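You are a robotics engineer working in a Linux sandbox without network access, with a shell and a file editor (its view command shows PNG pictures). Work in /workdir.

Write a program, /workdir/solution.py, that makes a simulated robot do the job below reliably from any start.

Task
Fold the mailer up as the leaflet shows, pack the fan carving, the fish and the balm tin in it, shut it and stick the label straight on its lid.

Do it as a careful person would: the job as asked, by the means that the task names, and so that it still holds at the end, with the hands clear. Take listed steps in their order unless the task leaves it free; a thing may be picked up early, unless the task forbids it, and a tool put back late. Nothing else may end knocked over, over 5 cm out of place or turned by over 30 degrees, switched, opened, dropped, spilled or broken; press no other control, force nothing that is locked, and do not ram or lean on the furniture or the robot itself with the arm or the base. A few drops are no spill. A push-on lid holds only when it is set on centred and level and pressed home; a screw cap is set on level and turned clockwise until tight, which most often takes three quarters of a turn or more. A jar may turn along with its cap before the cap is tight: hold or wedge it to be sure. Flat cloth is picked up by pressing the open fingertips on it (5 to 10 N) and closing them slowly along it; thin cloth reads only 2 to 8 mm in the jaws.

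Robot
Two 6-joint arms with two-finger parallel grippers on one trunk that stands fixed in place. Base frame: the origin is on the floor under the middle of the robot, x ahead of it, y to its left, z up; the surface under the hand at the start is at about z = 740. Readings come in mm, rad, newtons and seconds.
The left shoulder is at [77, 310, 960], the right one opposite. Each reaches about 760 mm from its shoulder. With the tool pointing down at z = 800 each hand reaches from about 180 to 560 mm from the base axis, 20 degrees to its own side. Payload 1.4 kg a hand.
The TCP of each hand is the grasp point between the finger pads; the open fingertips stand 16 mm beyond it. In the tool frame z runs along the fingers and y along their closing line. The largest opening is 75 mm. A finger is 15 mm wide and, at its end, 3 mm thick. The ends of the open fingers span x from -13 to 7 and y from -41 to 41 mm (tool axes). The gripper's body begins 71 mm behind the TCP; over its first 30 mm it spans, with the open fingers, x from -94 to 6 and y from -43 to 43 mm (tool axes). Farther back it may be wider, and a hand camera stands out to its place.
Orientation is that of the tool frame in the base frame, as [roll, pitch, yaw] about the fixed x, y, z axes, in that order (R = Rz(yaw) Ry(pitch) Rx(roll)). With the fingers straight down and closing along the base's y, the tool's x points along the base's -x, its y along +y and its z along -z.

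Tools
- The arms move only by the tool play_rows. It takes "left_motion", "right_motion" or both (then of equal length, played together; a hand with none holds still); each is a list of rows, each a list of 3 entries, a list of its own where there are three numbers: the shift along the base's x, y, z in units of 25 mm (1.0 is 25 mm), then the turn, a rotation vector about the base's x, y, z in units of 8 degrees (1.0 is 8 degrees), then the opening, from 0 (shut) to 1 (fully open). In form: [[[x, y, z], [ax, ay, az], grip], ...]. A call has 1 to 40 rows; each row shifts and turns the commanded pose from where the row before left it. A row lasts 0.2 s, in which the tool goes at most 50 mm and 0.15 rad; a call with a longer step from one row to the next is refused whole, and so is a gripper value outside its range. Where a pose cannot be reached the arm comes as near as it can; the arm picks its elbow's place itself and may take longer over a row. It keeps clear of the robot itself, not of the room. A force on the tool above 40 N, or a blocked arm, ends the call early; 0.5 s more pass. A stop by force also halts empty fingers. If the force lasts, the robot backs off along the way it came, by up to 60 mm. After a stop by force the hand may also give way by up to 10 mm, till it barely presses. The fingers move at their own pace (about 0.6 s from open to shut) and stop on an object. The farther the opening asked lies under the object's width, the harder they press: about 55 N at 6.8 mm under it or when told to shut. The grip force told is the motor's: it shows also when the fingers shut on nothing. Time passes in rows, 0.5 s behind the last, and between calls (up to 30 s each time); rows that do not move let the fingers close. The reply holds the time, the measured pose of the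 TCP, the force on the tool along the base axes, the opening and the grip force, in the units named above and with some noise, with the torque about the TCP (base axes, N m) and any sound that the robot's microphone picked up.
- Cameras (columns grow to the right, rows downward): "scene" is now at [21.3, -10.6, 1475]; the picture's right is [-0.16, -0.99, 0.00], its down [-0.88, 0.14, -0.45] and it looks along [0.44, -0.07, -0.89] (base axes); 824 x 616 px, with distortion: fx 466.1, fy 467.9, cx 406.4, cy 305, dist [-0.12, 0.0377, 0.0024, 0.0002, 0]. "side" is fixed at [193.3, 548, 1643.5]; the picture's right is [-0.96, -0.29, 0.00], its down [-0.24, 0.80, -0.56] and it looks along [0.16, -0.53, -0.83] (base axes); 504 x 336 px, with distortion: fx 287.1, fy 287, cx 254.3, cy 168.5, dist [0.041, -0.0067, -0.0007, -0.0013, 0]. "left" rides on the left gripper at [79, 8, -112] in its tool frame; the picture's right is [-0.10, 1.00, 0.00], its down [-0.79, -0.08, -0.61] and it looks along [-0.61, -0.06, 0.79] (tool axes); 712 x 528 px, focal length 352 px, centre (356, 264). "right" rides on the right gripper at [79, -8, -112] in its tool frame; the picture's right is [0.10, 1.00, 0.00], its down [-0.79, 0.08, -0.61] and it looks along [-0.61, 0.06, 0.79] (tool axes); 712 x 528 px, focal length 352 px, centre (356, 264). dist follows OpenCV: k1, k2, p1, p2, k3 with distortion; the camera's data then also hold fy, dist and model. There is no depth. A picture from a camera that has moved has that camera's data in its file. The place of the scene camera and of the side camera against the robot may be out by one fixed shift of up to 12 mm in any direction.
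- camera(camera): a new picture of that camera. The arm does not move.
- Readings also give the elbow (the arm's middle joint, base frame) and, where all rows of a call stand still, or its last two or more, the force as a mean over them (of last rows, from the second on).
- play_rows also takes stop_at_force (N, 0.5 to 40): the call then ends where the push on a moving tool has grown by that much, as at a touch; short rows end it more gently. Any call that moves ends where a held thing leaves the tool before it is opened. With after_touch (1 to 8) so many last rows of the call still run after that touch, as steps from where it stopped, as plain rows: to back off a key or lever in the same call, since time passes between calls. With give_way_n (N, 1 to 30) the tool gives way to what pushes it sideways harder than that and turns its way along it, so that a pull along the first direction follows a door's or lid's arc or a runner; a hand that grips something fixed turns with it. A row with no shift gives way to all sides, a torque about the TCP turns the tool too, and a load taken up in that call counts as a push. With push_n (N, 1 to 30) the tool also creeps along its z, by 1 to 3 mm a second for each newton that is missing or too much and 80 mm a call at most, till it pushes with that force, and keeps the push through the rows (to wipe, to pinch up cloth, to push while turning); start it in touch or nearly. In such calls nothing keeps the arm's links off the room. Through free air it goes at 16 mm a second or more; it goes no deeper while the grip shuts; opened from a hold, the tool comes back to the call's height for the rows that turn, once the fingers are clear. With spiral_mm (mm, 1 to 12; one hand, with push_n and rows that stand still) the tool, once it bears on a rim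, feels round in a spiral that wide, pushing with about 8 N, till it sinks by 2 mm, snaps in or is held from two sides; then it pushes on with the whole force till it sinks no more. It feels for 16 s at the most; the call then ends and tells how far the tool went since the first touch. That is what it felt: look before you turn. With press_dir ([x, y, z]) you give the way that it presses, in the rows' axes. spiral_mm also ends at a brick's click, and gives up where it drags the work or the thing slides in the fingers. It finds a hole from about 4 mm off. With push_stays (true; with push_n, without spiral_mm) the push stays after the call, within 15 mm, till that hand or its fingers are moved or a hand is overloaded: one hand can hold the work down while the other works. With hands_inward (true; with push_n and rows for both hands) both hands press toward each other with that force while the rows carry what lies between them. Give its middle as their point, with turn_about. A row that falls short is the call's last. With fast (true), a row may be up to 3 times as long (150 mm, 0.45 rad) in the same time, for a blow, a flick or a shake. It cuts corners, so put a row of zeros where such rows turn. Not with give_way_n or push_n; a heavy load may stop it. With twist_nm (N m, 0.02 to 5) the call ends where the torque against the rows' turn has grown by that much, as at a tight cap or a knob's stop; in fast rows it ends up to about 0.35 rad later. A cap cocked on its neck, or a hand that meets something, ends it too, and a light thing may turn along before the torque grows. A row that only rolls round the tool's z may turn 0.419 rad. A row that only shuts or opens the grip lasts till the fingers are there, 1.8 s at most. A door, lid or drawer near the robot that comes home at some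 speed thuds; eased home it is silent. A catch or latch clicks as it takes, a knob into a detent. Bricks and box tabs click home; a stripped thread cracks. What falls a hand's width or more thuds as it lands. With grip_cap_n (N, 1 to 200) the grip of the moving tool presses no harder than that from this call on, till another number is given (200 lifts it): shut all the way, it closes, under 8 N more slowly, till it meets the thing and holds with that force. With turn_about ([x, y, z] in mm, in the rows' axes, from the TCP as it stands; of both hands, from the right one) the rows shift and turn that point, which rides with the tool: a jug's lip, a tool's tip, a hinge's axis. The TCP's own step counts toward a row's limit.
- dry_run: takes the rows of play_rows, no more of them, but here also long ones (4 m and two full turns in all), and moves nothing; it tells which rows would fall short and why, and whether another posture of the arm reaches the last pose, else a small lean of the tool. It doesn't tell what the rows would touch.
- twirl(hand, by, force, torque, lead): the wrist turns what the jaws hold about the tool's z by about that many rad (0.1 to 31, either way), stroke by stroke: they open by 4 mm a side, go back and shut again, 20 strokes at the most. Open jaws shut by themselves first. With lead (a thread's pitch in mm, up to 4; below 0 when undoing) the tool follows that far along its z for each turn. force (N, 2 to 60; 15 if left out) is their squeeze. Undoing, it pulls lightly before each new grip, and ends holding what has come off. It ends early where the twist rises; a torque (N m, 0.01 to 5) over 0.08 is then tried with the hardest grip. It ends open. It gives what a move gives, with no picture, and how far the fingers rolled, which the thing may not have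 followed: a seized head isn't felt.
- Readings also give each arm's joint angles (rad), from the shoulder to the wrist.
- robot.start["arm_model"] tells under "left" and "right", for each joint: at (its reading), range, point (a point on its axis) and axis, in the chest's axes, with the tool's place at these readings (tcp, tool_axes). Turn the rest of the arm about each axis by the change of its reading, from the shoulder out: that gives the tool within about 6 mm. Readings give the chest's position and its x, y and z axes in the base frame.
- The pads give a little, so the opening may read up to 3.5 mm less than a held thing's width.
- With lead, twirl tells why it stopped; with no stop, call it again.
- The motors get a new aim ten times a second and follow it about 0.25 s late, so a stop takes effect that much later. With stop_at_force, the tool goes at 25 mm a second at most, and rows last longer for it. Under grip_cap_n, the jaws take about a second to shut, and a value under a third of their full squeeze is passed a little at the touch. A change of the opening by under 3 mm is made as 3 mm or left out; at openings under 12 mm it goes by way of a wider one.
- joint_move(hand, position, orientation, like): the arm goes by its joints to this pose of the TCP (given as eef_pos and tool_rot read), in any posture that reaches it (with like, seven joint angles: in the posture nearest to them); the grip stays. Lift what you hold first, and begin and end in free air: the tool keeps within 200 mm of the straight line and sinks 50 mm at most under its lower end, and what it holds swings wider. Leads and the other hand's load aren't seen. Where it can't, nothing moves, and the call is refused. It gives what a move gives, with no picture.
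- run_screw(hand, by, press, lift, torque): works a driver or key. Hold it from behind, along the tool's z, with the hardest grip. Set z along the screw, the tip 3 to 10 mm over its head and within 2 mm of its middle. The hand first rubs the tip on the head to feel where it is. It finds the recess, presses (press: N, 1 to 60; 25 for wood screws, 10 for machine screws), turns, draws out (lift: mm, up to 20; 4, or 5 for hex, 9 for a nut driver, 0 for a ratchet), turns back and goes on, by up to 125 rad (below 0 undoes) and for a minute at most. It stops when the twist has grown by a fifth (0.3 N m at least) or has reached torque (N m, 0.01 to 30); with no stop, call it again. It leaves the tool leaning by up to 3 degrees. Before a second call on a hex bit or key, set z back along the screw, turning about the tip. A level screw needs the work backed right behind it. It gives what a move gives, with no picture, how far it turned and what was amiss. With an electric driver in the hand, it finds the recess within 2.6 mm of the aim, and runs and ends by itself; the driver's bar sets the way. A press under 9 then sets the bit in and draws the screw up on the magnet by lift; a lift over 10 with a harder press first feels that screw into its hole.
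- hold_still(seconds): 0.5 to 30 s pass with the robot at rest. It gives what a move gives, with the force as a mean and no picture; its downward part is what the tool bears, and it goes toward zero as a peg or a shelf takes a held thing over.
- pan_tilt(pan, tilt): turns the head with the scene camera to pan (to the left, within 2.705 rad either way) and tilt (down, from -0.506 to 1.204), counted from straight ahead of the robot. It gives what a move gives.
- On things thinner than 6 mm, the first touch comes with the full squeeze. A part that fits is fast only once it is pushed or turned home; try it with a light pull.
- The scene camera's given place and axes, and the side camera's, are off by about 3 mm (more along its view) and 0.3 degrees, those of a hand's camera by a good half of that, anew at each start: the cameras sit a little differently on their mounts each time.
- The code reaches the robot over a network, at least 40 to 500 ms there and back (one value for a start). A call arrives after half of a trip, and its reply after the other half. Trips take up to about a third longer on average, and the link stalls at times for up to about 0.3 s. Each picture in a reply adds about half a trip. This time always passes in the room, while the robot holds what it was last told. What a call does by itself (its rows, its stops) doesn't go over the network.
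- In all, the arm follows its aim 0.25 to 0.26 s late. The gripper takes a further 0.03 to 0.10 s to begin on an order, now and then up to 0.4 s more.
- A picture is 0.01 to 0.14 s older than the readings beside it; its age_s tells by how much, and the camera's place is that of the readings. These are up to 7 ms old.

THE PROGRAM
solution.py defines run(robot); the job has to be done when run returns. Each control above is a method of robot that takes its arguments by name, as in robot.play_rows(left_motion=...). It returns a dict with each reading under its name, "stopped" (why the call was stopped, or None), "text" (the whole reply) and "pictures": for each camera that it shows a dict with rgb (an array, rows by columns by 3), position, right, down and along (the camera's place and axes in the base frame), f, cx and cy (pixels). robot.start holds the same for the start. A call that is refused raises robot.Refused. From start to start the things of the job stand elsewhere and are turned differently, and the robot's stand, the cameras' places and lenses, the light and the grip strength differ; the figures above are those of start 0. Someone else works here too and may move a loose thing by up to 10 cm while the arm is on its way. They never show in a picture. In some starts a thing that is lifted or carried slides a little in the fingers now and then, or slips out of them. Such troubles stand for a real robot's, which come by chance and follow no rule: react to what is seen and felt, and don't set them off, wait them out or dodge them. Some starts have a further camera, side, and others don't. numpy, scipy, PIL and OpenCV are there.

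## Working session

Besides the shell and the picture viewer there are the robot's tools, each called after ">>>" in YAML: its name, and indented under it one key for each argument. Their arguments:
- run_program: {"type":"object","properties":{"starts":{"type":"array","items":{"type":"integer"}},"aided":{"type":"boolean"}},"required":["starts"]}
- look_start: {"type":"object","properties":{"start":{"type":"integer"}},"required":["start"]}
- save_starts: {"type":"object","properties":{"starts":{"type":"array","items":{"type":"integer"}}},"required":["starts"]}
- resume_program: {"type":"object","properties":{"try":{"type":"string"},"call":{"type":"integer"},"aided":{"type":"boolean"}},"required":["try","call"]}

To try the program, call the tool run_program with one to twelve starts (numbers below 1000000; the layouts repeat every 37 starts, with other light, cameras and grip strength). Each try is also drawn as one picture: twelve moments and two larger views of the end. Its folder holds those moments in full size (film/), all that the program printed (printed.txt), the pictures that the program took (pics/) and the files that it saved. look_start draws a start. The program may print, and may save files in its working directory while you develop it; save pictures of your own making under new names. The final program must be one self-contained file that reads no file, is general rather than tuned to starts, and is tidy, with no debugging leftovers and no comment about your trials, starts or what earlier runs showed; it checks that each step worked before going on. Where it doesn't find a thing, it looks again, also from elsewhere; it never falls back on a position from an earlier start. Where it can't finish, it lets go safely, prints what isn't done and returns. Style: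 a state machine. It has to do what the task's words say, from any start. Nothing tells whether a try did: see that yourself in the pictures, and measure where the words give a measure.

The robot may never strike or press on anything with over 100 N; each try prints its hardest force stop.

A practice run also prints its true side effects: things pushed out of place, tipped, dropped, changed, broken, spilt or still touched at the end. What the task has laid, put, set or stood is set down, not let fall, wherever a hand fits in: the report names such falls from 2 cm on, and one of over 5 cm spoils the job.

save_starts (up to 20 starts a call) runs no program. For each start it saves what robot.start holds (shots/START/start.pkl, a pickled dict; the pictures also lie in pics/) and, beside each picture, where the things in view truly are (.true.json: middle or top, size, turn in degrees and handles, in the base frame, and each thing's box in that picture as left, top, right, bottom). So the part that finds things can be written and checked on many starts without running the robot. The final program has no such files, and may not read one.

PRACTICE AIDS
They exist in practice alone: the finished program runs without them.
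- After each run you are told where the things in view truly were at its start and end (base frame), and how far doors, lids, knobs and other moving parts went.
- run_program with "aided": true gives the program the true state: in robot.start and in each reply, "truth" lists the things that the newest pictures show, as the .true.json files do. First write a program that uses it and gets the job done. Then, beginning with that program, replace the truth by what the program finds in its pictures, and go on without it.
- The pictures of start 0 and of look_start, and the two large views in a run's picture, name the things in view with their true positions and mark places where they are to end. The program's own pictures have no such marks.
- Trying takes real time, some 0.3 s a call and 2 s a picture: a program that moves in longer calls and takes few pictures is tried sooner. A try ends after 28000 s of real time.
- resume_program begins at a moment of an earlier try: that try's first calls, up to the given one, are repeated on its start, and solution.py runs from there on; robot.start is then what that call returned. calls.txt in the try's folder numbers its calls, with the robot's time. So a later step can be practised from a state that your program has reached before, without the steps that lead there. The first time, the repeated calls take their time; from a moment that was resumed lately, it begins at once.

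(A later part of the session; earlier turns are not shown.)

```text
truly, at the end (base frame, mm): mailer middle [365.0, 23.0, 741.0], turned -92.0 degrees; fan carving middle [366.0, -18.0, 751.0], turned -18.0 degrees; mailer inside top [369.0, 22.0, 743.0], turned -92.0 degrees; fish middle [365.0, 30.0, 751.0], turned -7.0 degrees; balm tin middle [368.0, 72.0, 751.0], turned -90.0 degrees; label middle [363.0, 1.0, 814.0], turned -91.0 degrees; yellow duster middle [308.0, 466.0, 758.0], its own corners [[218.0, 504.0, 741.0], [199.0, 459.0, 741.0], [398.0, 465.0, 741.0], [348.0, 535.0, 743.0]], 31% lying open; label feeder middle [500.0, -348.0, 777.0], turned -87.0 degrees; order board middle [474.0, 315.0, 744.0], turned -89.0 degrees; blue duster middle [534.0, 474.0, 755.0], its own corners [[510.0, 467.0, 746.0], [465.0, 442.0, 741.0], [644.0, 445.0, 741.0], [640.0, 570.0, 741.0]], 35% lying open; mailer left wall top middle [368.0, 118.0, 815.0], turned to 84.9 degrees (shut 90.0, open 0.0); mailer left front ear middle [333.0, 119.0, 777.0], turned to 89.6 degrees (shut 90.0, open 0.0); mailer left outer wall middle [368.0, 121.0, 778.0], turned to 89.6 degrees (shut 90.0, open 0.0); mailer left inner wall middle [367.0, 114.0, 779.0], turned to 94.5 degrees (shut 90.0, open 0.0); mailer left lid wing middle [369.0, 105.0, 785.0], turned to 98.9 degrees (shut 90.0, open 0.0); mailer left back ear middle [401.0, 117.0, 776.0], turned to 89.6 degrees (shut 90.0, open 0.0)
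truly, parts that move: mailer front wall turns from 90 (shut) to 0 (open) degrees: 0 at the start, 0 to 91.1 on the way, 89.4 at the end; mailer right front ear turns from 90 (shut) to 0 (open) degrees: -0 at the start, -0 to 171.1 on the way, 89.6 at the end; mailer right outer wall turns from 90 (shut) to 0 (open) degrees: 0 at the start, 0 to 90.4 on the way, 89.6 at the end; mailer right wall top turns from 90 (shut) to 0 (open) degrees: 0 at the start, 0 to 90.2 on the way, 88 at the end; mailer left front ear turns from 90 (shut) to 0 (open) degrees: -0 at the start, -0 to 171.8 on the way, 89.6 at the end; mailer back wall turns from 90 (shut) to 0 (open) degrees: -0 at the start, -0 to 92.2 on the way, 90.7 at the end; mailer right inner wall turns from 90 (shut) to 0 (open) degrees: 0 at the start, 0 to 137.7 on the way, 91.4 at the end; mailer left outer wall turns from 90 (shut) to 0 (open) degrees: 0 at the start, -0.1 to 90.4 on the way, 89.6 at the end
The mailer is packed, shut and labelled.

start 118: the program ran to its end; ended at 1324 s after 947 calls; force stops 0; side effects: none; picture: runs/089_start118/film.png
truly, at the start (base frame, mm): mailer middle [359.0, -23.0, 741.0], turned -100.0 degrees; fan carving middle [543.0, 319.0, 757.0], turned -90.0 degrees; mailer inside top [363.0, -23.0, 743.0], turned -100.0 degrees; fish middle [463.0, 321.0, 757.0], turned -90.0 degrees; balm tin middle [383.0, 320.0, 757.0], turned -90.0 degrees; label middle [458.0, -317.0, 815.0], turned -86.0 degrees; mailer front wall middle [263.0, -5.0, 741.0], turned to 0.0 degrees (shut 90.0, open 0.0); yellow duster middle [308.0, 466.0, 758.0], its own corners [[218.0, 504.0, 741.0], [199.0, 459.0, 741.0], [398.0, 465.0, 741.0], [348.0, 535.0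, 743.0]], 31% lying open; mailer right front ear middle [242.0, -126.0, 741.0], turned to -0.0 degrees (shut 90.0, open 0.0); mailer right outer wall middle [335.0, -156.0, 741.0], turned to 0.0 degrees (shut 90.0, open 0.0); mailer left front ear middle [285.0, 115.0, 741.0], turned to -0.0 degrees (shut 90.0, open 0.0); mailer right wall top middle [328.0, -195.0, 741.0], turned to 0.0 degrees (shut 90.0, open 0.0); mailer back wall middle [456.0, -40.0, 741.0], turned to -0.0 degrees (shut 90.0, open 0.0); mailer left outer wall middle [383.0, 110.0, 741.0], turned to 0.0 degrees (shut 90.0, open 0.0); mailer right back ear middle [432.0, -160.0, 741.0], turned to 0.0 degrees (shut 90.0, open 0.0); mailer right inner wall middle [321.0, -233.0, 741.0], turned to 0.0 degrees (shut 90.0, open 0.0)
truly, at the end (base frame, mm): mailer middle [361.0, 34.0, 741.0], turned -92.0 degrees; fan carving middle [372.0, -6.0, 751.0], turned -19.0 degrees; mailer inside top [365.0, 34.0, 743.0], turned -92.0 degrees; fish middle [369.0, 45.0, 751.0], turned 1.0 degrees; balm tin middle [366.0, 85.0, 751.0], turned -90.0 degrees; label middle [359.0, 15.0, 814.0], turned -91.0 degrees; yellow duster middle [308.0, 466.0, 758.0], its own corners [[218.0, 504.0, 741.0], [199.0, 459.0, 741.0], [398.0, 465.0, 741.0], [348.0, 535.0, 743.0]], 31% lying open; order board middle [463.0, 320.0, 744.0], turned -90.0 degrees; label feeder middle [496.0, -315.0, 777.0], turned -86.0 degrees; blue duster middle [533.0, 474.0, 755.0], its own corners [[510.0, 467.0, 746.0], [465.0, 442.0, 741.0], [644.0, 446.0, 741.0], [640.0, 570.0, 741.0]], 35% lying open; mailer left wall top middle [364.0, 129.0, 815.0], turned to 84.2 degrees (shut 90.0, open 0.0); mailer left front ear middle [330.0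, 130.0, 777.0], turned to 89.6 degrees (shut 90.0, open 0.0); mailer left outer wall middle [364.0, 132.0, 778.0], turned to 89.7 degrees (shut 90.0, open 0.0); mailer left inner wall middle [364.0, 125.0, 779.0], turned to 95.2 degrees (shut 90.0, open 0.0); mailer left lid wing middle [365.0, 117.0, 785.0], turned to 98.4 degrees (shut 90.0, open 0.0); mailer left back ear middle [397.0, 128.0, 776.0], turned to 89.6 degrees (shut 90.0, open 0.0)
truly, parts that move: mailer front wall turns from 90 (shut) to 0 (open) degrees: 0 at the start, 0 to 90.3 on the way, 89.4 at the end; mailer right front ear turns from 90 (shut) to 0 (open) degrees: -0 at the start, -0 to 170.4 on the way, 89.6 at the end; mailer right outer wall turns from 90 (shut) to 0 (open) degrees: 0 at the start, 0 to 90.4 on the way, 89.6 at the end; mailer left front ear turns from 90 (shut) to 0 (open) degrees: -0 at the start, -0 to 172 on the way, 89.6 at the end; mailer right wall top turns from 90 (shut) to 0 (open) degrees: 0 at the start, 0 to 90.9 on the way, 89 at the end; mailer back wall turns from 90 (shut) to 0 (open) degrees: -0 at the start, -0 to 92.2 on the way, 90.7 at the end; mailer left outer wall turns from 90 (shut) to 0 (open) degrees: 0 at the start, -0.1 to 90.4 on the way, 89.7 at the end; mailer right back ear turns from 90 (shut) to 0 (open) degrees: 0 at the start, 0 to 170.5 on the way, 89.6 at the end
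The mailer is packed, shut and labelled.

start 119: the program ran to its end; ended at 871 s after 845 calls; force stops 0; side effects: none; picture: runs/089_start119/film.png
truly, at the start (base frame, mm): mailer middle [290.0, -20.0, 741.0], turned -90.0 degrees; fan carving middle [503.0, 315.0, 757.0], turned -90.0 degrees; mailer inside top [294.0, -20.0, 743.0], turned -90.0 degrees; fish middle [423.0, 316.0, 757.0], turned -90.0 degrees; balm tin middle [343.0, 314.0, 757.0], turned -90.0 degrees; label middle [409.0, -338.0, 815.0], turned -89.0 degrees; mailer front wall middle [192.0, -20.0, 741.0], turned to 0.0 degrees (shut 90.0, open 0.0); mailer right outer wall middle [290.0, -155.0, 741.0], turned to 0.0 degrees (shut 90.0, open 0.0); mailer back wall middle [388.0, -20.0, 741.0], turned to -0.0 degrees (shut 90.0, open 0.0); mailer right front ear middle [193.0, -143.0, 741.0], turned to -0.0 degrees (shut 90.0, open 0.0); mailer right wall top middle [290.0, -195.0, 741.0], turned to 0.0 degrees (shut 90.0, open 0.0); mailer right back ear middle [387.0, -142.0, 741.0], turned to 0.0 degrees (shut 90.0, open 0.0); mailer left outer wall middle [290.0, 115.0, 741.0], turned to 0.0 degrees (shut 90.0, open 0.0); yellow duster middle [258.0, 466.0, 758.0], its own corners [[168.0, 504.0, 741.0], [149.0, 459.0, 741.0], [348.0, 465.0, 741.0], [298.0, 535.0, 743.0]], 31% lying open; mailer left front ear middle [193.0, 103.0, 741.0], turned to -0.0 degrees (shut 90.0, open 0.0); mailer left back ear middle [387.0, 103.0, 741.0], turned to 0.0 degrees (shut 90.0, open 0.0)
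truly, at the end (base frame, mm): mailer middle [335.0, 6.0, 741.0], turned -92.0 degrees; fan carving middle [339.0, -35.0, 751.0], turned -18.0 degrees; mailer inside top [339.0, 6.0, 743.0], turned -92.0 degrees; fish middle [339.0, 14.0, 751.0], turned -5.0 degrees; balm tin middle [340.0, 56.0, 751.0], turned -91.0 degrees; label middle [326.0, -12.0, 814.0], turned -91.0 degrees; yellow duster middle [258.0, 466.0, 758.0], its own corners [[168.0, 504.0, 741.0], [149.0, 459.0, 741.0], [348.0, 465.0, 741.0], [298.0, 535.0, 743.0]], 31% lying open; label feeder middle [447.0, -337.0, 777.0], turned -89.0 degrees; blue duster middle [483.0, 474.0, 755.0], its own corners [[460.0, 467.0, 746.0], [415.0, 442.0, 741.0], [594.0, 446.0, 741.0], [590.0, 570.0, 741.0]], 35% lying open; order board middle [423.0, 315.0, 744.0], turned -90.0 degrees; green t-shirt middle [608.0, -509.0, 784.0], its own corners (two of the hem, then the upper outer ends) [[600.0, -416.0, 743.0], [627.0, -520.0, 742.0], [479.0, -429.0, 752.0], [667.0, -441.0, 741.0]], the middle of its top edge [576.0, -620.0, 744.0], 12% lying open; mailer left wall top middle [338.0, 102.0, 815.0], turned to 86.7 degrees (shut 90.0, open 0.0); mailer left front ear middle [304.0, 103.0, 777.0], turned to 89.6 degrees (shut 90.0, open 0.0); mailer left outer wall middle [338.0, 105.0, 778.0], turned to 89.6 degrees (shut 90.0, open 0.0); mailer right wall top middle [332.0, -89.0, 815.0], turned to 89.1 degrees (shut 90.0, open 0.0); mailer left inner wall middle [338.0, 98.0, 779.0], turned to 92.7 degrees (shut 90.0, open 0.0)
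truly, parts that move: mailer front wall turns from 90 (shut) to 0 (open) degrees: 0 at the start, 0 to 91.1 on the way, 89.4 at the end; mailer right outer wall turns from 90 (shut) to 0 (open) degrees: 0 at the start, 0 to 90.4 on the way, 89.6 at the end; mailer back wall turns from 90 (shut) to 0 (open) degrees: -0 at the start, -0 to 92.2 on the way, 90.7 at the end; mailer right front ear turns from 90 (shut) to 0 (open) degrees: -0 at the start, -0 to 172 on the way, 89.6 at the end; mailer right wall top turns from 90 (shut) to 0 (open) degrees: 0 at the start, -0.8 to 90.6 on the way, 89.1 at the end; mailer right back ear turns from 90 (shut) to 0 (open) degrees: 0 at the start, 0 to 171.9 on the way, 89.6 at the end; mailer left outer wall turns from 90 (shut) to 0 (open) degrees: 0 at the start, 0 to 90.4 on the way, 89.6 at the end; mailer left front ear turns from 90 (shut) to 0 (open) degrees: -0 at the start, -0 to 172 on the way, 89.6 at the end
The mailer is packed, shut and labelled.

start 120: the program ran to its end; ended at 1011 s after 930 calls; force stops 0; side effects: none; picture: runs/089_start120/film.png
truly, at the start (base frame, mm): mailer middle [360.0, -19.0, 741.0], turned -109.0 degrees; fan carving middle [546.0, 307.0, 757.0], turned -94.0 degrees; mailer inside top [364.0, -21.0, 743.0], turned -109.0 degrees; fish middle [466.0, 313.0, 757.0], turned -94.0 degrees; balm tin middle [386.0, 318.0, 757.0], turned -94.0 degrees; label middle [458.0, -336.0, 815.0], turned -91.0 degrees; mailer left inner wall middle [431.0, 183.0, 741.0], turned to 0.0 degrees (shut 90.0, open 0.0); order board middle [466.0, 312.0, 744.0], turned -94.0 degrees; mailer left wall top middle [418.0, 146.0, 741.0], turned to 0.0 degrees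 (shut 90.0, open 0.0); mailer left front ear middle [309.0, 128.0, 741.0], turned to -0.0 degrees (shut 90.0, open 0.0); mailer left outer wall middle [405.0, 108.0, 741.0], turned to 0.0 degrees (shut 90.0, open 0.0); mailer right inner wall middle [290.0, -222.0, 741.0], turned to 0.0 degrees (shut 90.0, open 0.0); label feeder middle [496.0, -336.0, 777.0], turned -91.0 degrees; yellow duster middle [308.0, 466.0, 758.0], its own corners [[218.0, 504.0, 741.0], [199.0, 459.0, 741.0], [398.0, 465.0, 741.0], [348.0, 535.0, 743.0]], 31% lying open; mailer right wall top middle [303.0, -185.0, 741.0], turned to 0.0 degrees (shut 90.0, open 0.0); mailer left back ear middle [492.0, 65.0, 741.0], turned to 0.0 degrees (shut 90.0, open 0.0)
truly, at the end (base frame, mm): mailer middle [355.0, 20.0, 741.0], turned -92.0 degrees; fan carving middle [358.0, -21.0, 751.0], turned -20.0 degrees; mailer inside top [359.0, 20.0, 743.0], turned -92.0 degrees; fish middle [360.0, 29.0, 751.0], turned -5.0 degrees; balm tin middle [361.0, 71.0, 751.0], turned -97.0 degrees; label middle [349.0, 0.0, 814.0], turned -92.0 degrees; yellow duster middle [308.0, 466.0, 758.0], its own corners [[218.0, 504.0, 741.0], [199.0, 459.0, 741.0], [398.0, 465.0, 741.0], [348.0, 535.0, 743.0]], 31% lying open; label feeder middle [496.0, -336.0, 777.0], turned -91.0 degrees; order board middle [466.0, 312.0, 744.0], turned -94.0 degrees; blue duster middle [533.0, 474.0, 755.0], its own corners [[510.0, 467.0, 746.0], [465.0, 442.0, 741.0], [644.0, 446.0, 741.0], [640.0, 570.0, 741.0]], 35% lying open; mailer left wall top middle [359.0, 115.0, 815.0], turned to 85.3 degrees (shut 90.0, open 0.0); mailer left front ear middle [325.0, 117.0, 777.0], turned to 89.6 degrees (shut 90.0, open 0.0);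 mailer left outer wall middle [359.0, 119.0, 778.0], turned to 89.6 degrees (shut 90.0, open 0.0); mailer left inner wall middle [359.0, 111.0, 779.0], turned to 94.1 degrees (shut 90.0, open 0.0); mailer left lid wing middle [360.0, 103.0, 785.0], turned to 97.4 degrees (shut 90.0, open 0.0); mailer left back ear middle [392.0, 114.0, 776.0], turned to 89.6 degrees (shut 90.0, open 0.0)
truly, parts that move: mailer left inner wall turns from 90 (shut) to 0 (open) degrees: 0 at the start, 0 to 138.7 on the way, 94.1 at the end; mailer left wall top turns from 90 (shut) to 0 (open) degrees: 0 at the start, 0 to 90.5 on the way, 85.3 at the end; mailer left front ear turns from 90 (shut) to 0 (open) degrees: -0 at the start, -0 to 172 on the way, 89.6 at the end; mailer left outer wall turns from 90 (shut) to 0 (open) degrees: 0 at the start, 0 to 90.4 on the way, 89.6 at the end; mailer right inner wall turns from 90 (shut) to 0 (open) degrees: 0 at the start, 0 to 139.5 on the way, 91.1 at the end; mailer right wall top turns from 90 (shut) to 0 (open) degrees: 0 at the start, 0 to 90.2 on the way, 88.4 at the end; mailer left back ear turns from 90 (shut) to 0 (open) degrees: 0 at the start, 0 to 171.2 on the way, 89.6 at the end; mailer right outer wall turns from 90 (shut) to 0 (open) degrees: 0 at the start, 0 to 90.4 on the way, 89.6 at the end
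The mailer is packed, shut and labelled.

start 121: the program ran to its end; ended at 922 s after 911 calls; force stops 0; side effects: none; picture: runs/089_start121/film.png
truly, at the start (base frame, mm): mailer middle [351.0, -17.0, 741.0], turned -112.0 degrees; fan carving middle [574.0, 320.0, 757.0], turned -90.0 degrees; mailer inside top [355.0, -18.0, 743.0], turned -112.0 degrees; fish middle [494.0, 320.0, 757.0], turned -90.0 degrees; balm tin middle [414.0, 319.0, 757.0], turned -90.0 degrees; label middle [460.0, -306.0, 815.0], turned -95.0 degrees; yellow duster middle [308.0, 466.0, 758.0], its own corners [[218.0, 504.0, 741.0], [199.0, 459.0, 741.0], [398.0, 465.0, 741.0], [348.0, 535.0, 743.0]], 31% lying open; mailer right front ear middle [216.0, -94.0, 741.0], turned to -0.0 degrees (shut 90.0, open 0.0); mailer right outer wall middle [301.0, -142.0, 741.0], turned to 0.0 degrees (shut 90.0, open 0.0); mailer front wall middle [261.0, 20.0, 741.0], turned to 0.0 degrees (shut 90.0, open 0.0); mailer right wall top middle [286.0, -179.0, 741.0], turned to 0.0 degrees (shut 90.0, open 0.0); mailer right inner wall middle [271.0, -215.0, 741.0], turned to 0.0 degrees (shut 90.0, open 0.0); mailer right back ear middle [395.0, -167.0, 741.0], turned to 0.0 degrees (shut 90.0, open 0.0); mailer back wall middle [442.0, -54.0, 741.0], turned to -0.0 degrees (shut 90.0, open 0.0); mailer left front ear middle [308.0, 133.0, 741.0], turned to -0.0 degrees (shut 90.0, open 0.0); mailer left outer wall middle [402.0, 108.0, 741.0], turned to 0.0 degrees (shut 90.0, open 0.0)
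truly, at the end (base frame, mm): mailer middle [351.0, 9.0, 741.0], turned -90.0 degrees; fan carving middle [364.0, -32.0, 751.0], turned -18.0 degrees; mailer inside top [355.0, 9.0, 743.0], turned -90.0 degrees; fish middle [358.0, 21.0, 751.0], turned 0.0 degrees; balm tin middle [353.0, 63.0, 751.0], turned -90.0 degrees; label middle [350.0, -12.0, 814.0], turned -91.0 degrees; yellow duster middle [308.0, 466.0, 758.0], its own corners [[218.0, 504.0, 741.0], [199.0, 459.0, 741.0], [398.0, 465.0, 741.0], [348.0, 535.0, 743.0]], 31% lying open; label feeder middle [498.0, -310.0, 777.0], turned -95.0 degrees; blue duster middle [533.0, 474.0, 755.0], its own corners [[510.0, 467.0, 746.0], [465.0, 442.0, 741.0], [644.0, 446.0, 741.0], [640.0, 570.0, 741.0]], 35% lying open; order board middle [494.0, 319.0, 744.0], turned -90.0 degrees; mailer left wall top middle [352.0, 105.0, 815.0], turned to 86.3 degrees (shut 90.0, open 0.0); mailer left outer wall middle [352.0, 108.0, 778.0], turned to 89.6 degrees (shut 90.0, open 0.0); mailer left front ear middle [318.0, 105.0, 777.0], turned to 89.7 degrees (shut 90.0, open 0.0); mailer right wall top middle [351.0, -86.0, 815.0], turned to 88.1 degrees (shut 90.0, open 0.0); mailer left inner wall middle [352.0, 101.0, 779.0], turned to 93.1 degrees (shut 90.0, open 0.0); mailer left back ear middle [385.0, 104.0, 776.0], turned to 89.7 degrees (shut 90.0, open 0.0)
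truly, parts that move: mailer right front ear turns from 90 (shut) to 0 (open) degrees: -0 at the start, -0 to 172 on the way, 89.6 at the end; mailer right outer wall turns from 90 (shut) to 0 (open) degrees: 0 at the start, 0 to 90.4 on the way, 89.6 at the end; mailer front wall turns from 90 (shut) to 0 (open) degrees: 0 at the start, 0 to 91.1 on the way, 89.4 at the end; mailer right wall top turns from 90 (shut) to 0 (open) degrees: 0 at the start, 0 to 90.1 on the way, 88.1 at the end; mailer right inner wall turns from 90 (shut) to 0 (open) degrees: 0 at the start, 0 to 140.1 on the way, 91.3 at the end; mailer right back ear turns from 90 (shut) to 0 (open) degrees: 0 at the start, 0 to 172 on the way, 89.6 at the end; mailer back wall turns from 90 (shut) to 0 (open) degrees: -0 at the start, -0 to 92.2 on the way, 90.7 at the end; mailer left front ear turns from 90 (shut) to 0 (open) degrees: -0 at the start, -0 to 172 on the way, 89.7 at the end
The mailer is packed, shut and labelled.

start 122: the program ran to its end; ended at 1167 s after 1103 calls; force stops 0; side effects: none; picture: runs/089_start122/film.png
truly, at the start (base frame, mm): mailer middle [323.0, -18.0, 741.0], turned -86.0 degrees; fan carving middle [499.0, 306.0, 757.0], turned -95.0 degrees; mailer inside top [327.0, -17.0, 743.0], turned -86.0 degrees; fish middle [419.0, 314.0, 757.0], turned -95.0 degrees; balm tin middle [339.0, 320.0, 757.0], turned -95.0 degrees; label middle [414.0, -325.0, 815.0], turned -92.0 degrees; mailer left inner wall middle [308.0, 196.0, 741.0], turned to 0.0 degrees (shut 90.0, open 0.0); mailer left wall top middle [311.0, 157.0, 741.0], turned to 0.0 degrees (shut 90.0, open 0.0); mailer left outer wall middle [314.0, 117.0,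 741.0], turned to 0.0 degrees (shut 90.0, open 0.0); mailer front wall middle [225.0, -24.0, 741.0], turned to 0.0 degrees (shut 90.0, open 0.0); order board middle [419.0, 313.0, 744.0], turned -95.0 degrees; mailer left back ear middle [411.0, 111.0, 741.0], turned to 0.0 degrees (shut 90.0, open 0.0); mailer right front ear middle [235.0, -146.0, 741.0], turned to -0.0 degrees (shut 90.0, open 0.0); mailer right outer wall middle [332.0, -152.0, 741.0], turned to 0.0 degrees (shut 90.0, open 0.0); mailer left front ear middle [218.0, 98.0, 741.0], turned to -0.0 degrees (shut 90.0, open 0.0); mailer back wall middle [421.0, -11.0, 741.0], turned to -0.0 degrees (shut 90.0, open 0.0)
truly, at the end (base frame, mm): mailer middle [347.0, 12.0, 741.0], turned -90.0 degrees; fan carving middle [345.0, -30.0, 751.0], turned -15.0 degrees; mailer inside top [351.0, 12.0, 743.0], turned -90.0 degrees; fish middle [345.0, 24.0, 751.0], turned -1.0 degrees; balm tin middle [348.0, 66.0, 751.0], turned -96.0 degrees; label middle [341.0, -9.0, 814.0], turned -89.0 degrees; yellow duster middle [258.0, 466.0, 758.0], its own corners [[168.0, 504.0, 741.0], [149.0, 459.0, 741.0], [348.0, 465.0, 741.0], [298.0, 535.0, 743.0]], 31% lying open; label feeder middle [452.0, -326.0, 777.0], turned -92.0 degrees; blue duster middle [484.0, 474.0, 755.0], its own corners [[460.0, 467.0, 746.0], [415.0, 442.0, 741.0], [594.0, 445.0, 741.0], [590.0, 570.0, 741.0]], 35% lying open; order board middle [419.0, 313.0, 744.0], turned -95.0 degrees; green t-shirt middle [608.0, -510.0, 784.0], its own corners (two of the hem, then the upper outer ends) [[600.0, -416.0, 743.0], [627.0, -520.0, 742.0], [479.0, -429.0, 752.0], [667.0, -441.0, 741.0]], the middle of its top edge [576.0, -620.0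, 744.0], 12% lying open; mailer left wall top middle [347.0, 107.0, 815.0], turned to 85.6 degrees (shut 90.0, open 0.0); mailer left front ear middle [313.0, 107.0, 777.0], turned to 89.6 degrees (shut 90.0, open 0.0); mailer left outer wall middle [347.0, 111.0, 778.0], turned to 89.6 degrees (shut 90.0, open 0.0); mailer left inner wall middle [347.0, 103.0, 779.0], turned to 93.8 degrees (shut 90.0, open 0.0); mailer left back ear middle [380.0, 107.0, 776.0], turned to 89.6 degrees (shut 90.0, open 0.0)
truly, parts that move: mailer left inner wall turns from 90 (shut) to 0 (open) degrees: 0 at the start, 0 to 140.3 on the way, 93.8 at the end; mailer left wall top turns from 90 (shut) to 0 (open) degrees: 0 at the start, -1.1 to 89.8 on the way, 85.6 at the end; mailer left outer wall turns from 90 (shut) to 0 (open) degrees: 0 at the start, 0 to 90.4 on the way, 89.6 at the end; mailer front wall turns from 90 (shut) to 0 (open) degrees: 0 at the start, 0 to 91 on the way, 89.4 at the end; mailer left back ear turns from 90 (shut) to 0 (open) degrees: 0 at the start, 0 to 172 on the way, 89.6 at the end; mailer right front ear turns from 90 (shut) to 0 (open) degrees: -0 at the start, -0 to 172 on the way, 89.6 at the end; mailer right outer wall turns from 90 (shut) to 0 (open) degrees: 0 at the start, 0 to 90.4 on the way, 89.6 at the end; mailer left front ear turns from 90 (shut) to 0 (open) degrees: -0 at the start, -0 to 172 on the way, 89.6 at the end
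Setback in pack: the fan carving is not where it was
Setback in pack: the fan carving is not where it was
Setback in pack: the fan carving is not where it was
Setback in pack: the fan carving is not where it was
Setback in pack: the fan carving is not where it was
Setback in pack: the fan carving is not where it was
Setback in pack: the fan carving is not where it was
Setback in pack: the fan carving is not where it was
Setback in pack: the fan carving is not where it was
Setback in pack: the fan carving is not where it was
The mailer is packed, shut and labelled.

start 123: the program ran to its end; ended at 1162 s after 950 calls; force stops 0; side effects: none; picture: runs/089_start123/film.png
truly, at the start (base frame, mm): mailer middle [424.0, -69.0, 741.0], turned -104.0 degrees; fan carving middle [600.0, 265.0, 757.0], turned -90.0 degrees; mailer inside top [428.0, -70.0, 743.0], turned -104.0 degrees; fish middle [520.0, 266.0, 757.0], turned -90.0 degrees; balm tin middle [440.0, 265.0, 757.0], turned -90.0 degrees; label middle [512.0, -383.0, 815.0], turned -96.0 degrees; yellow duster middle [358.0, 416.0, 758.0], its own corners [[268.0, 454.0, 741.0], [249.0, 409.0, 741.0], [448.0, 415.0, 741.0], [398.0, 485.0, 743.0]], 31% lying open; mailer right front ear middle [301.0, -166.0, 741.0], turned to -0.0 degrees (shut 90.0, open 0.0); mailer front wall middle [329.0, -46.0, 741.0], turned to 0.0 degrees (shut 90.0, open 0.0); mailer right outer wall middle [392.0, -201.0, 741.0], turned to 0.0 degrees (shut 90.0, open 0.0); mailer right wall top middle [383.0, -239.0, 741.0], turned to 0.0 degrees (shut 90.0, open 0.0); mailer right inner wall middle [374.0, -278.0, 741.0], turned to 0.0 degrees (shut 90.0, open 0.0); mailer right back ear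 middle [489.0, -211.0, 741.0], turned to 0.0 degrees (shut 90.0, open 0.0); mailer left front ear middle [359.0, 73.0, 741.0], turned to -0.0 degrees (shut 90.0, open 0.0); mailer back wall middle [519.0, -92.0, 741.0], turned to -0.0 degrees (shut 90.0, open 0.0); mailer left outer wall middle [456.0, 62.0, 741.0], turned to 0.0 degrees (shut 90.0, open 0.0)
truly, at the end (base frame, mm): mailer middle [350.0, -5.0, 741.0], turned -92.0 degrees; fan carving middle [361.0, -44.0, 751.0], turned -16.0 degrees; mailer inside top [354.0, -5.0, 743.0], turned -92.0 degrees; fish middle [358.0, 7.0, 751.0], turned -1.0 degrees; balm tin middle [355.0, 48.0, 751.0], turned -92.0 degrees; label middle [346.0, -25.0, 814.0], turned -91.0 degrees; yellow duster middle [358.0, 416.0, 758.0], its own corners [[268.0, 454.0, 741.0], [249.0, 409.0, 741.0], [448.0, 415.0, 741.0], [398.0, 485.0, 743.0]], 31% lying open; label feeder middle [550.0, -387.0, 777.0], turned -96.0 degrees; blue duster middle [584.0, 424.0, 755.0], its own corners [[560.0, 417.0, 746.0], [515.0, 392.0, 741.0], [694.0, 395.0, 741.0], [690.0, 520.0, 741.0]], 35% lying open; order board middle [520.0, 265.0, 744.0], turned -90.0 degrees; mailer right wall top middle [347.0, -100.0, 815.0], turned to 88.6 degrees (shut 90.0, open 0.0); mailer right outer wall middle [347.0, -103.0, 778.0], turned to 89.6 degrees (shut 90.0, open 0.0); mailer right front ear middle [313.0, -99.0, 777.0], turned to 89.6 degrees (shut 90.0, open 0.0); mailer left wall top middle [353.0, 90.0, 815.0], turned to 83.8 degrees (shut 90.0, open 0.0); mailer right inner wall middle [347.0, -96.0, 779.0], turned to 90.8 degrees (shut 90.0, open 0.0); mailer right back ear middle [381.0, -101.0, 776.0], turned to 89.6 degrees (shut 90.0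, open 0.0)
truly, parts that move: mailer right front ear turns from 90 (shut) to 0 (open) degrees: -0 at the start, -0 to 172 on the way, 89.6 at the end; mailer front wall turns from 90 (shut) to 0 (open) degrees: 0 at the start, 0 to 89.6 on the way, 89.5 at the end; mailer right outer wall turns from 90 (shut) to 0 (open) degrees: 0 at the start, -0.1 to 90.4 on the way, 89.6 at the end; mailer right wall top turns from 90 (shut) to 0 (open) degrees: 0 at the start, -0.6 to 90.5 on the way, 88.6 at the end; mailer right inner wall turns from 90 (shut) to 0 (open) degrees: 0 at the start, 0 to 139.1 on the way, 90.8 at the end; mailer right back ear turns from 90 (shut) to 0 (open) degrees: 0 at the start, 0 to 172 on the way, 89.6 at the end; mailer left front ear turns from 90 (shut) to 0 (open) degrees: -0 at the start, -0 to 169.9 on the way, 89.6 at the end; mailer back wall turns from 90 (shut) to 0 (open) degrees: -0 at the start, -0 to 92.2 on the way, 90.7 at the end
The mailer is packed, shut and labelled.
```

```bash
cd /workdir && ls runs/089_start122/ runs/089_start122/film && ls runs/089_start122/pics | grep png | sort -V | tr '\n' ' ' && cat src/g_pack.py
```

```text
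runs/089_start122/:
calls.txt
film
film.png
pics
printed.txt
solution.py

runs/089_start122/film:
00_0s.png
01_354s.png
02_654s.png
03_702s.png
04_765s.png
05_790s.png
06_816s.png
07_856s.png
08_983s.png
09_1037s.png
10_1118s.png
11_1167s.png
000_left.png 000_right.png 000_scene.png 000_side.png 009_scene.png 012_left.png 016_left.png 019_left.png 022_left.png 026_left.png 030_left.png 033_left.png 037_left.png 052_scene.png 055_right.png 059_right.png 062_right.png 065_right.png 069_right.png 073_right.png 076_right.png 080_right.png 093_scene.png 094_scene.png 102_scene.png 136_scene.png 137_right.png 171_scene.png 172_right.png 204_scene.png 205_right.png 212_scene.png 241_scene.png 242_right.png 252_scene.png 281_scene.png 282_left.png 309_scene.png 310_left.png 317_scene.png 345_scene.png 346_left.png 349_scene.png 362_scene.png 377_scene.png 391_scene.png 392_left.png 395_scene.png 402_scene.png 419_scene.png 440_scene.png 441_left.png 446_scene.png 459_scene.png 508_scene.png 513_scene.png 524_scene.png 539_scene.png 583_scene.png 590_scene.png 603_scene.png 606_scene.png 607_scene.png 608_scene.png 611_left.png 614_left.png 617_left.png 626_scene.png 627_scene.png 628_scene.png 629_scene.png 630_scene.png 633_left.png 636_left.png 639_left.png 648_scene.png 649_scene.png 650_scene.png 651_scene.png 652_scene.png 655_left.png 658_left.png 661_left.png 670_scene.png 671_scene.png 672_scene.png 673_scene.png 674_scene.png 677_left.png 680_left.png 683_left.png 692_scene.png 693_scene.png 694_scene.png 695_scene.png 696_scene.png 699_left.png 702_left.png 705_left.png 714_scene.png 715_scene.png 716_scene.png 717_scene.png 718_scene.png 721_left.png 724_left.png 727_left.png 736_scene.png 737_scene.png 738_scene.png 739_scene.png 740_scene.png 743_left.png 752_scene.png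 753_scene.png 754_scene.png 755_scene.png 756_scene.png 759_left.png 762_left.png 765_left.png 774_scene.png 775_scene.png 776_scene.png 777_scene.png 778_scene.png 781_left.png 784_left.png 787_left.png 796_scene.png 797_scene.png 798_scene.png 799_scene.png 800_scene.png 803_left.png 806_left.png 809_left.png 818_scene.png 819_scene.png 820_scene.png 821_scene.png 822_scene.png 825_left.png 828_left.png 841_scene.png 874_left.png 877_left.png 894_scene.png 931_left.png 934_left.png 945_scene.png 978_scene.png 987_scene.png 1002_scene.png 1019_scene.png 1034_scene.png 1049_scene.png 1082_scene.png 1083_scene.png 1086_right.png 1097_scene.png 1100_scene.png 1137_scene.png 

# ---------------------------------------------------------------- moves for the goods

# Each thing's width, where along its length and under which heading it is taken, and the stance for laying it down.
GOODS = {'fan carving': (54, 2, 68, dict(u=7, w=-34.5, heading=0, pitch=32, roll=7)),
         'fish': (34, -7, 90, dict(u=7, w=16, heading=0, pitch=31, roll=0)),
         'balm tin': (49, 0, 90, dict(u=1, w=51.5, heading=90, pitch=8, roll=-6))}


def hover(hand, name, spot):
    width, _, heading, place = GOODS[name]
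    hand.fly(spot, **dict(place, u=-10, w=25, z=80, heading=heading, gap=min(width + 26, 74)))


def straddle(hand, spot, hold):
    """Bring the pads, which lie behind the leaning fingertips, over the place where a thing is to be held."""
    heading = hand.stance['heading']
    hand.refer(spot)
    hand.go(u=0, w=hold - hand.stance['pitch'] / 3, z=BOARD + 32, heading=heading, settle=2)


def pick(hand, name):
    """Take the thing under the fingers across its width, and lift it clear of the others."""
    width, _, _, place = GOODS[name]
    lag = hand.miss()[2]
    ground = touch_down(hand, BOARD + 4, 24, force=4) - abs(place['roll']) / 4
    hand.sweep([dict(z=ground + 1.5 - max(lag, 0)), dict(gap=0)], settle=4, grip_cap_n=25)
    hand.laden = True
    hand.go(z=ground + 45, speed=10)
    if abs(hand.gap - width) > 7:
        raise Failed(f'the {name} is not between the fingers')


def lay(hand, name, box, hold):
    """Carry the held thing round the wing and over the wall, and ease it down and up to its neighbour."""
    width, _, _, place = GOODS[name]
    hand.refer(box)
    beside = max(hand.stance['w'], 255)
    hand.sweep([dict(w=beside), dict(place, u=-6, w=beside, z=60), dict(w=165, z=RIM + 24), dict(w=place['w'] + 8)])
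    hand.go(u=place['u'] - hold)
    hand.sweep([dict(z=34, speed=16), dict(z=28, speed=3)])
    lag, force = hand.miss()[2], hand.force[2]
    for z in np.arange(24, -12, -2.5):
        hand.go(z=z, w=place['w'] + np.interp(z, (13, 16), (0, 8)), speed=4)
        if hand.miss()[2] - lag > np.interp(hand.force[2] - force, (0, 4), (4.5, 2.5)):
            break
    if hand.gap < width - 12:
        raise Failed(f'the {name} has slipped from the fingers')
    hand.laden = False
    hand.sweep([dict(gap=hand.gap + 7)], settle=2, grip_cap_n=200)
    hand.sweep([dict(z=30, speed=8), dict(z=RIM + 25), dict(u=-8), dict(w=250)])


# ---------------------------------------------------------------- moves for the label

LID_TOP = RIM + CARD / 2
LABEL_PLACE = 0, -20, 0


def take_label(hand, label):
    """Raise the label's free end on the lower finger, pinch it and peel it off its feeder."""
    hand.refer(label)
    hand.go(u=-66, w=0, z=61, finger=INNER, gap=32, heading=90, roll=-62, speed=12, settle=2)
    hand.go(u=-33, speed=6, settle=1)
    du, _, dz = np.clip(-hand.miss(), -4, 4)
    hand.frame = label.moved(du, 0, 0).sloped(dz / 2, 0)
    hand.sweep([dict(u=-32.5), dict(u=-31.5, z=75, gap=24), dict(u=-28, z=81, gap=14)], speed=4, settle=1)
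    hand.has_label = True
    hand.go(u=-24, z=87, finger=MIDDLE, gap=0, settle=4)
    hand.sweep([dict(u=-25, z=95), dict(u=-23, z=110), dict(u=-19, z=135), dict(z=170, speed=12)], speed=5)


def lay_label(hand, spot):
    """Bring the label's far end down on the lid, then its held end."""
    hand.refer(spot)
    hand.sweep([dict(u=-15, w=0, z=127, heading=90, speed=12), dict(u=-24, z=110), dict(u=-29, z=95),
                dict(u=-31, z=84)], speed=6)


def free_label(hand):
    """Open the fingers and draw the lower one out from under the label."""
    hand.has_label = False
    hand.go(finger=INNER, gap=14, settle=3)
    hand.sweep([dict(u=-46, z=84, roll=-55), dict(u=-64, z=86), dict(u=-70, z=130, speed=16)], speed=3)
    hand.go(u=-30, w=120, z=160)


def reach_label(hand, spot):
    hand.fly(spot, u=20, w=80, z=150, heading=90, pitch=30, gap=8)
    hand.go(w=0, z=100)
    press_down(hand, 14, height=LID_TOP)


def rub_label(hand):
    """Press the label on at its ends, its corners and its middle."""
    for w, gap in (0, 66), (-18, 70), (18, 70), (0, 24):
        hand.sweep([dict(push=NO_PUSH), dict(z=96), dict(u=0, w=w, gap=gap)])
        press_down(hand, 12, height=LID_TOP)
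    hand.sweep([dict(push=NO_PUSH), dict(z=96), dict(w=100, z=150)])
```

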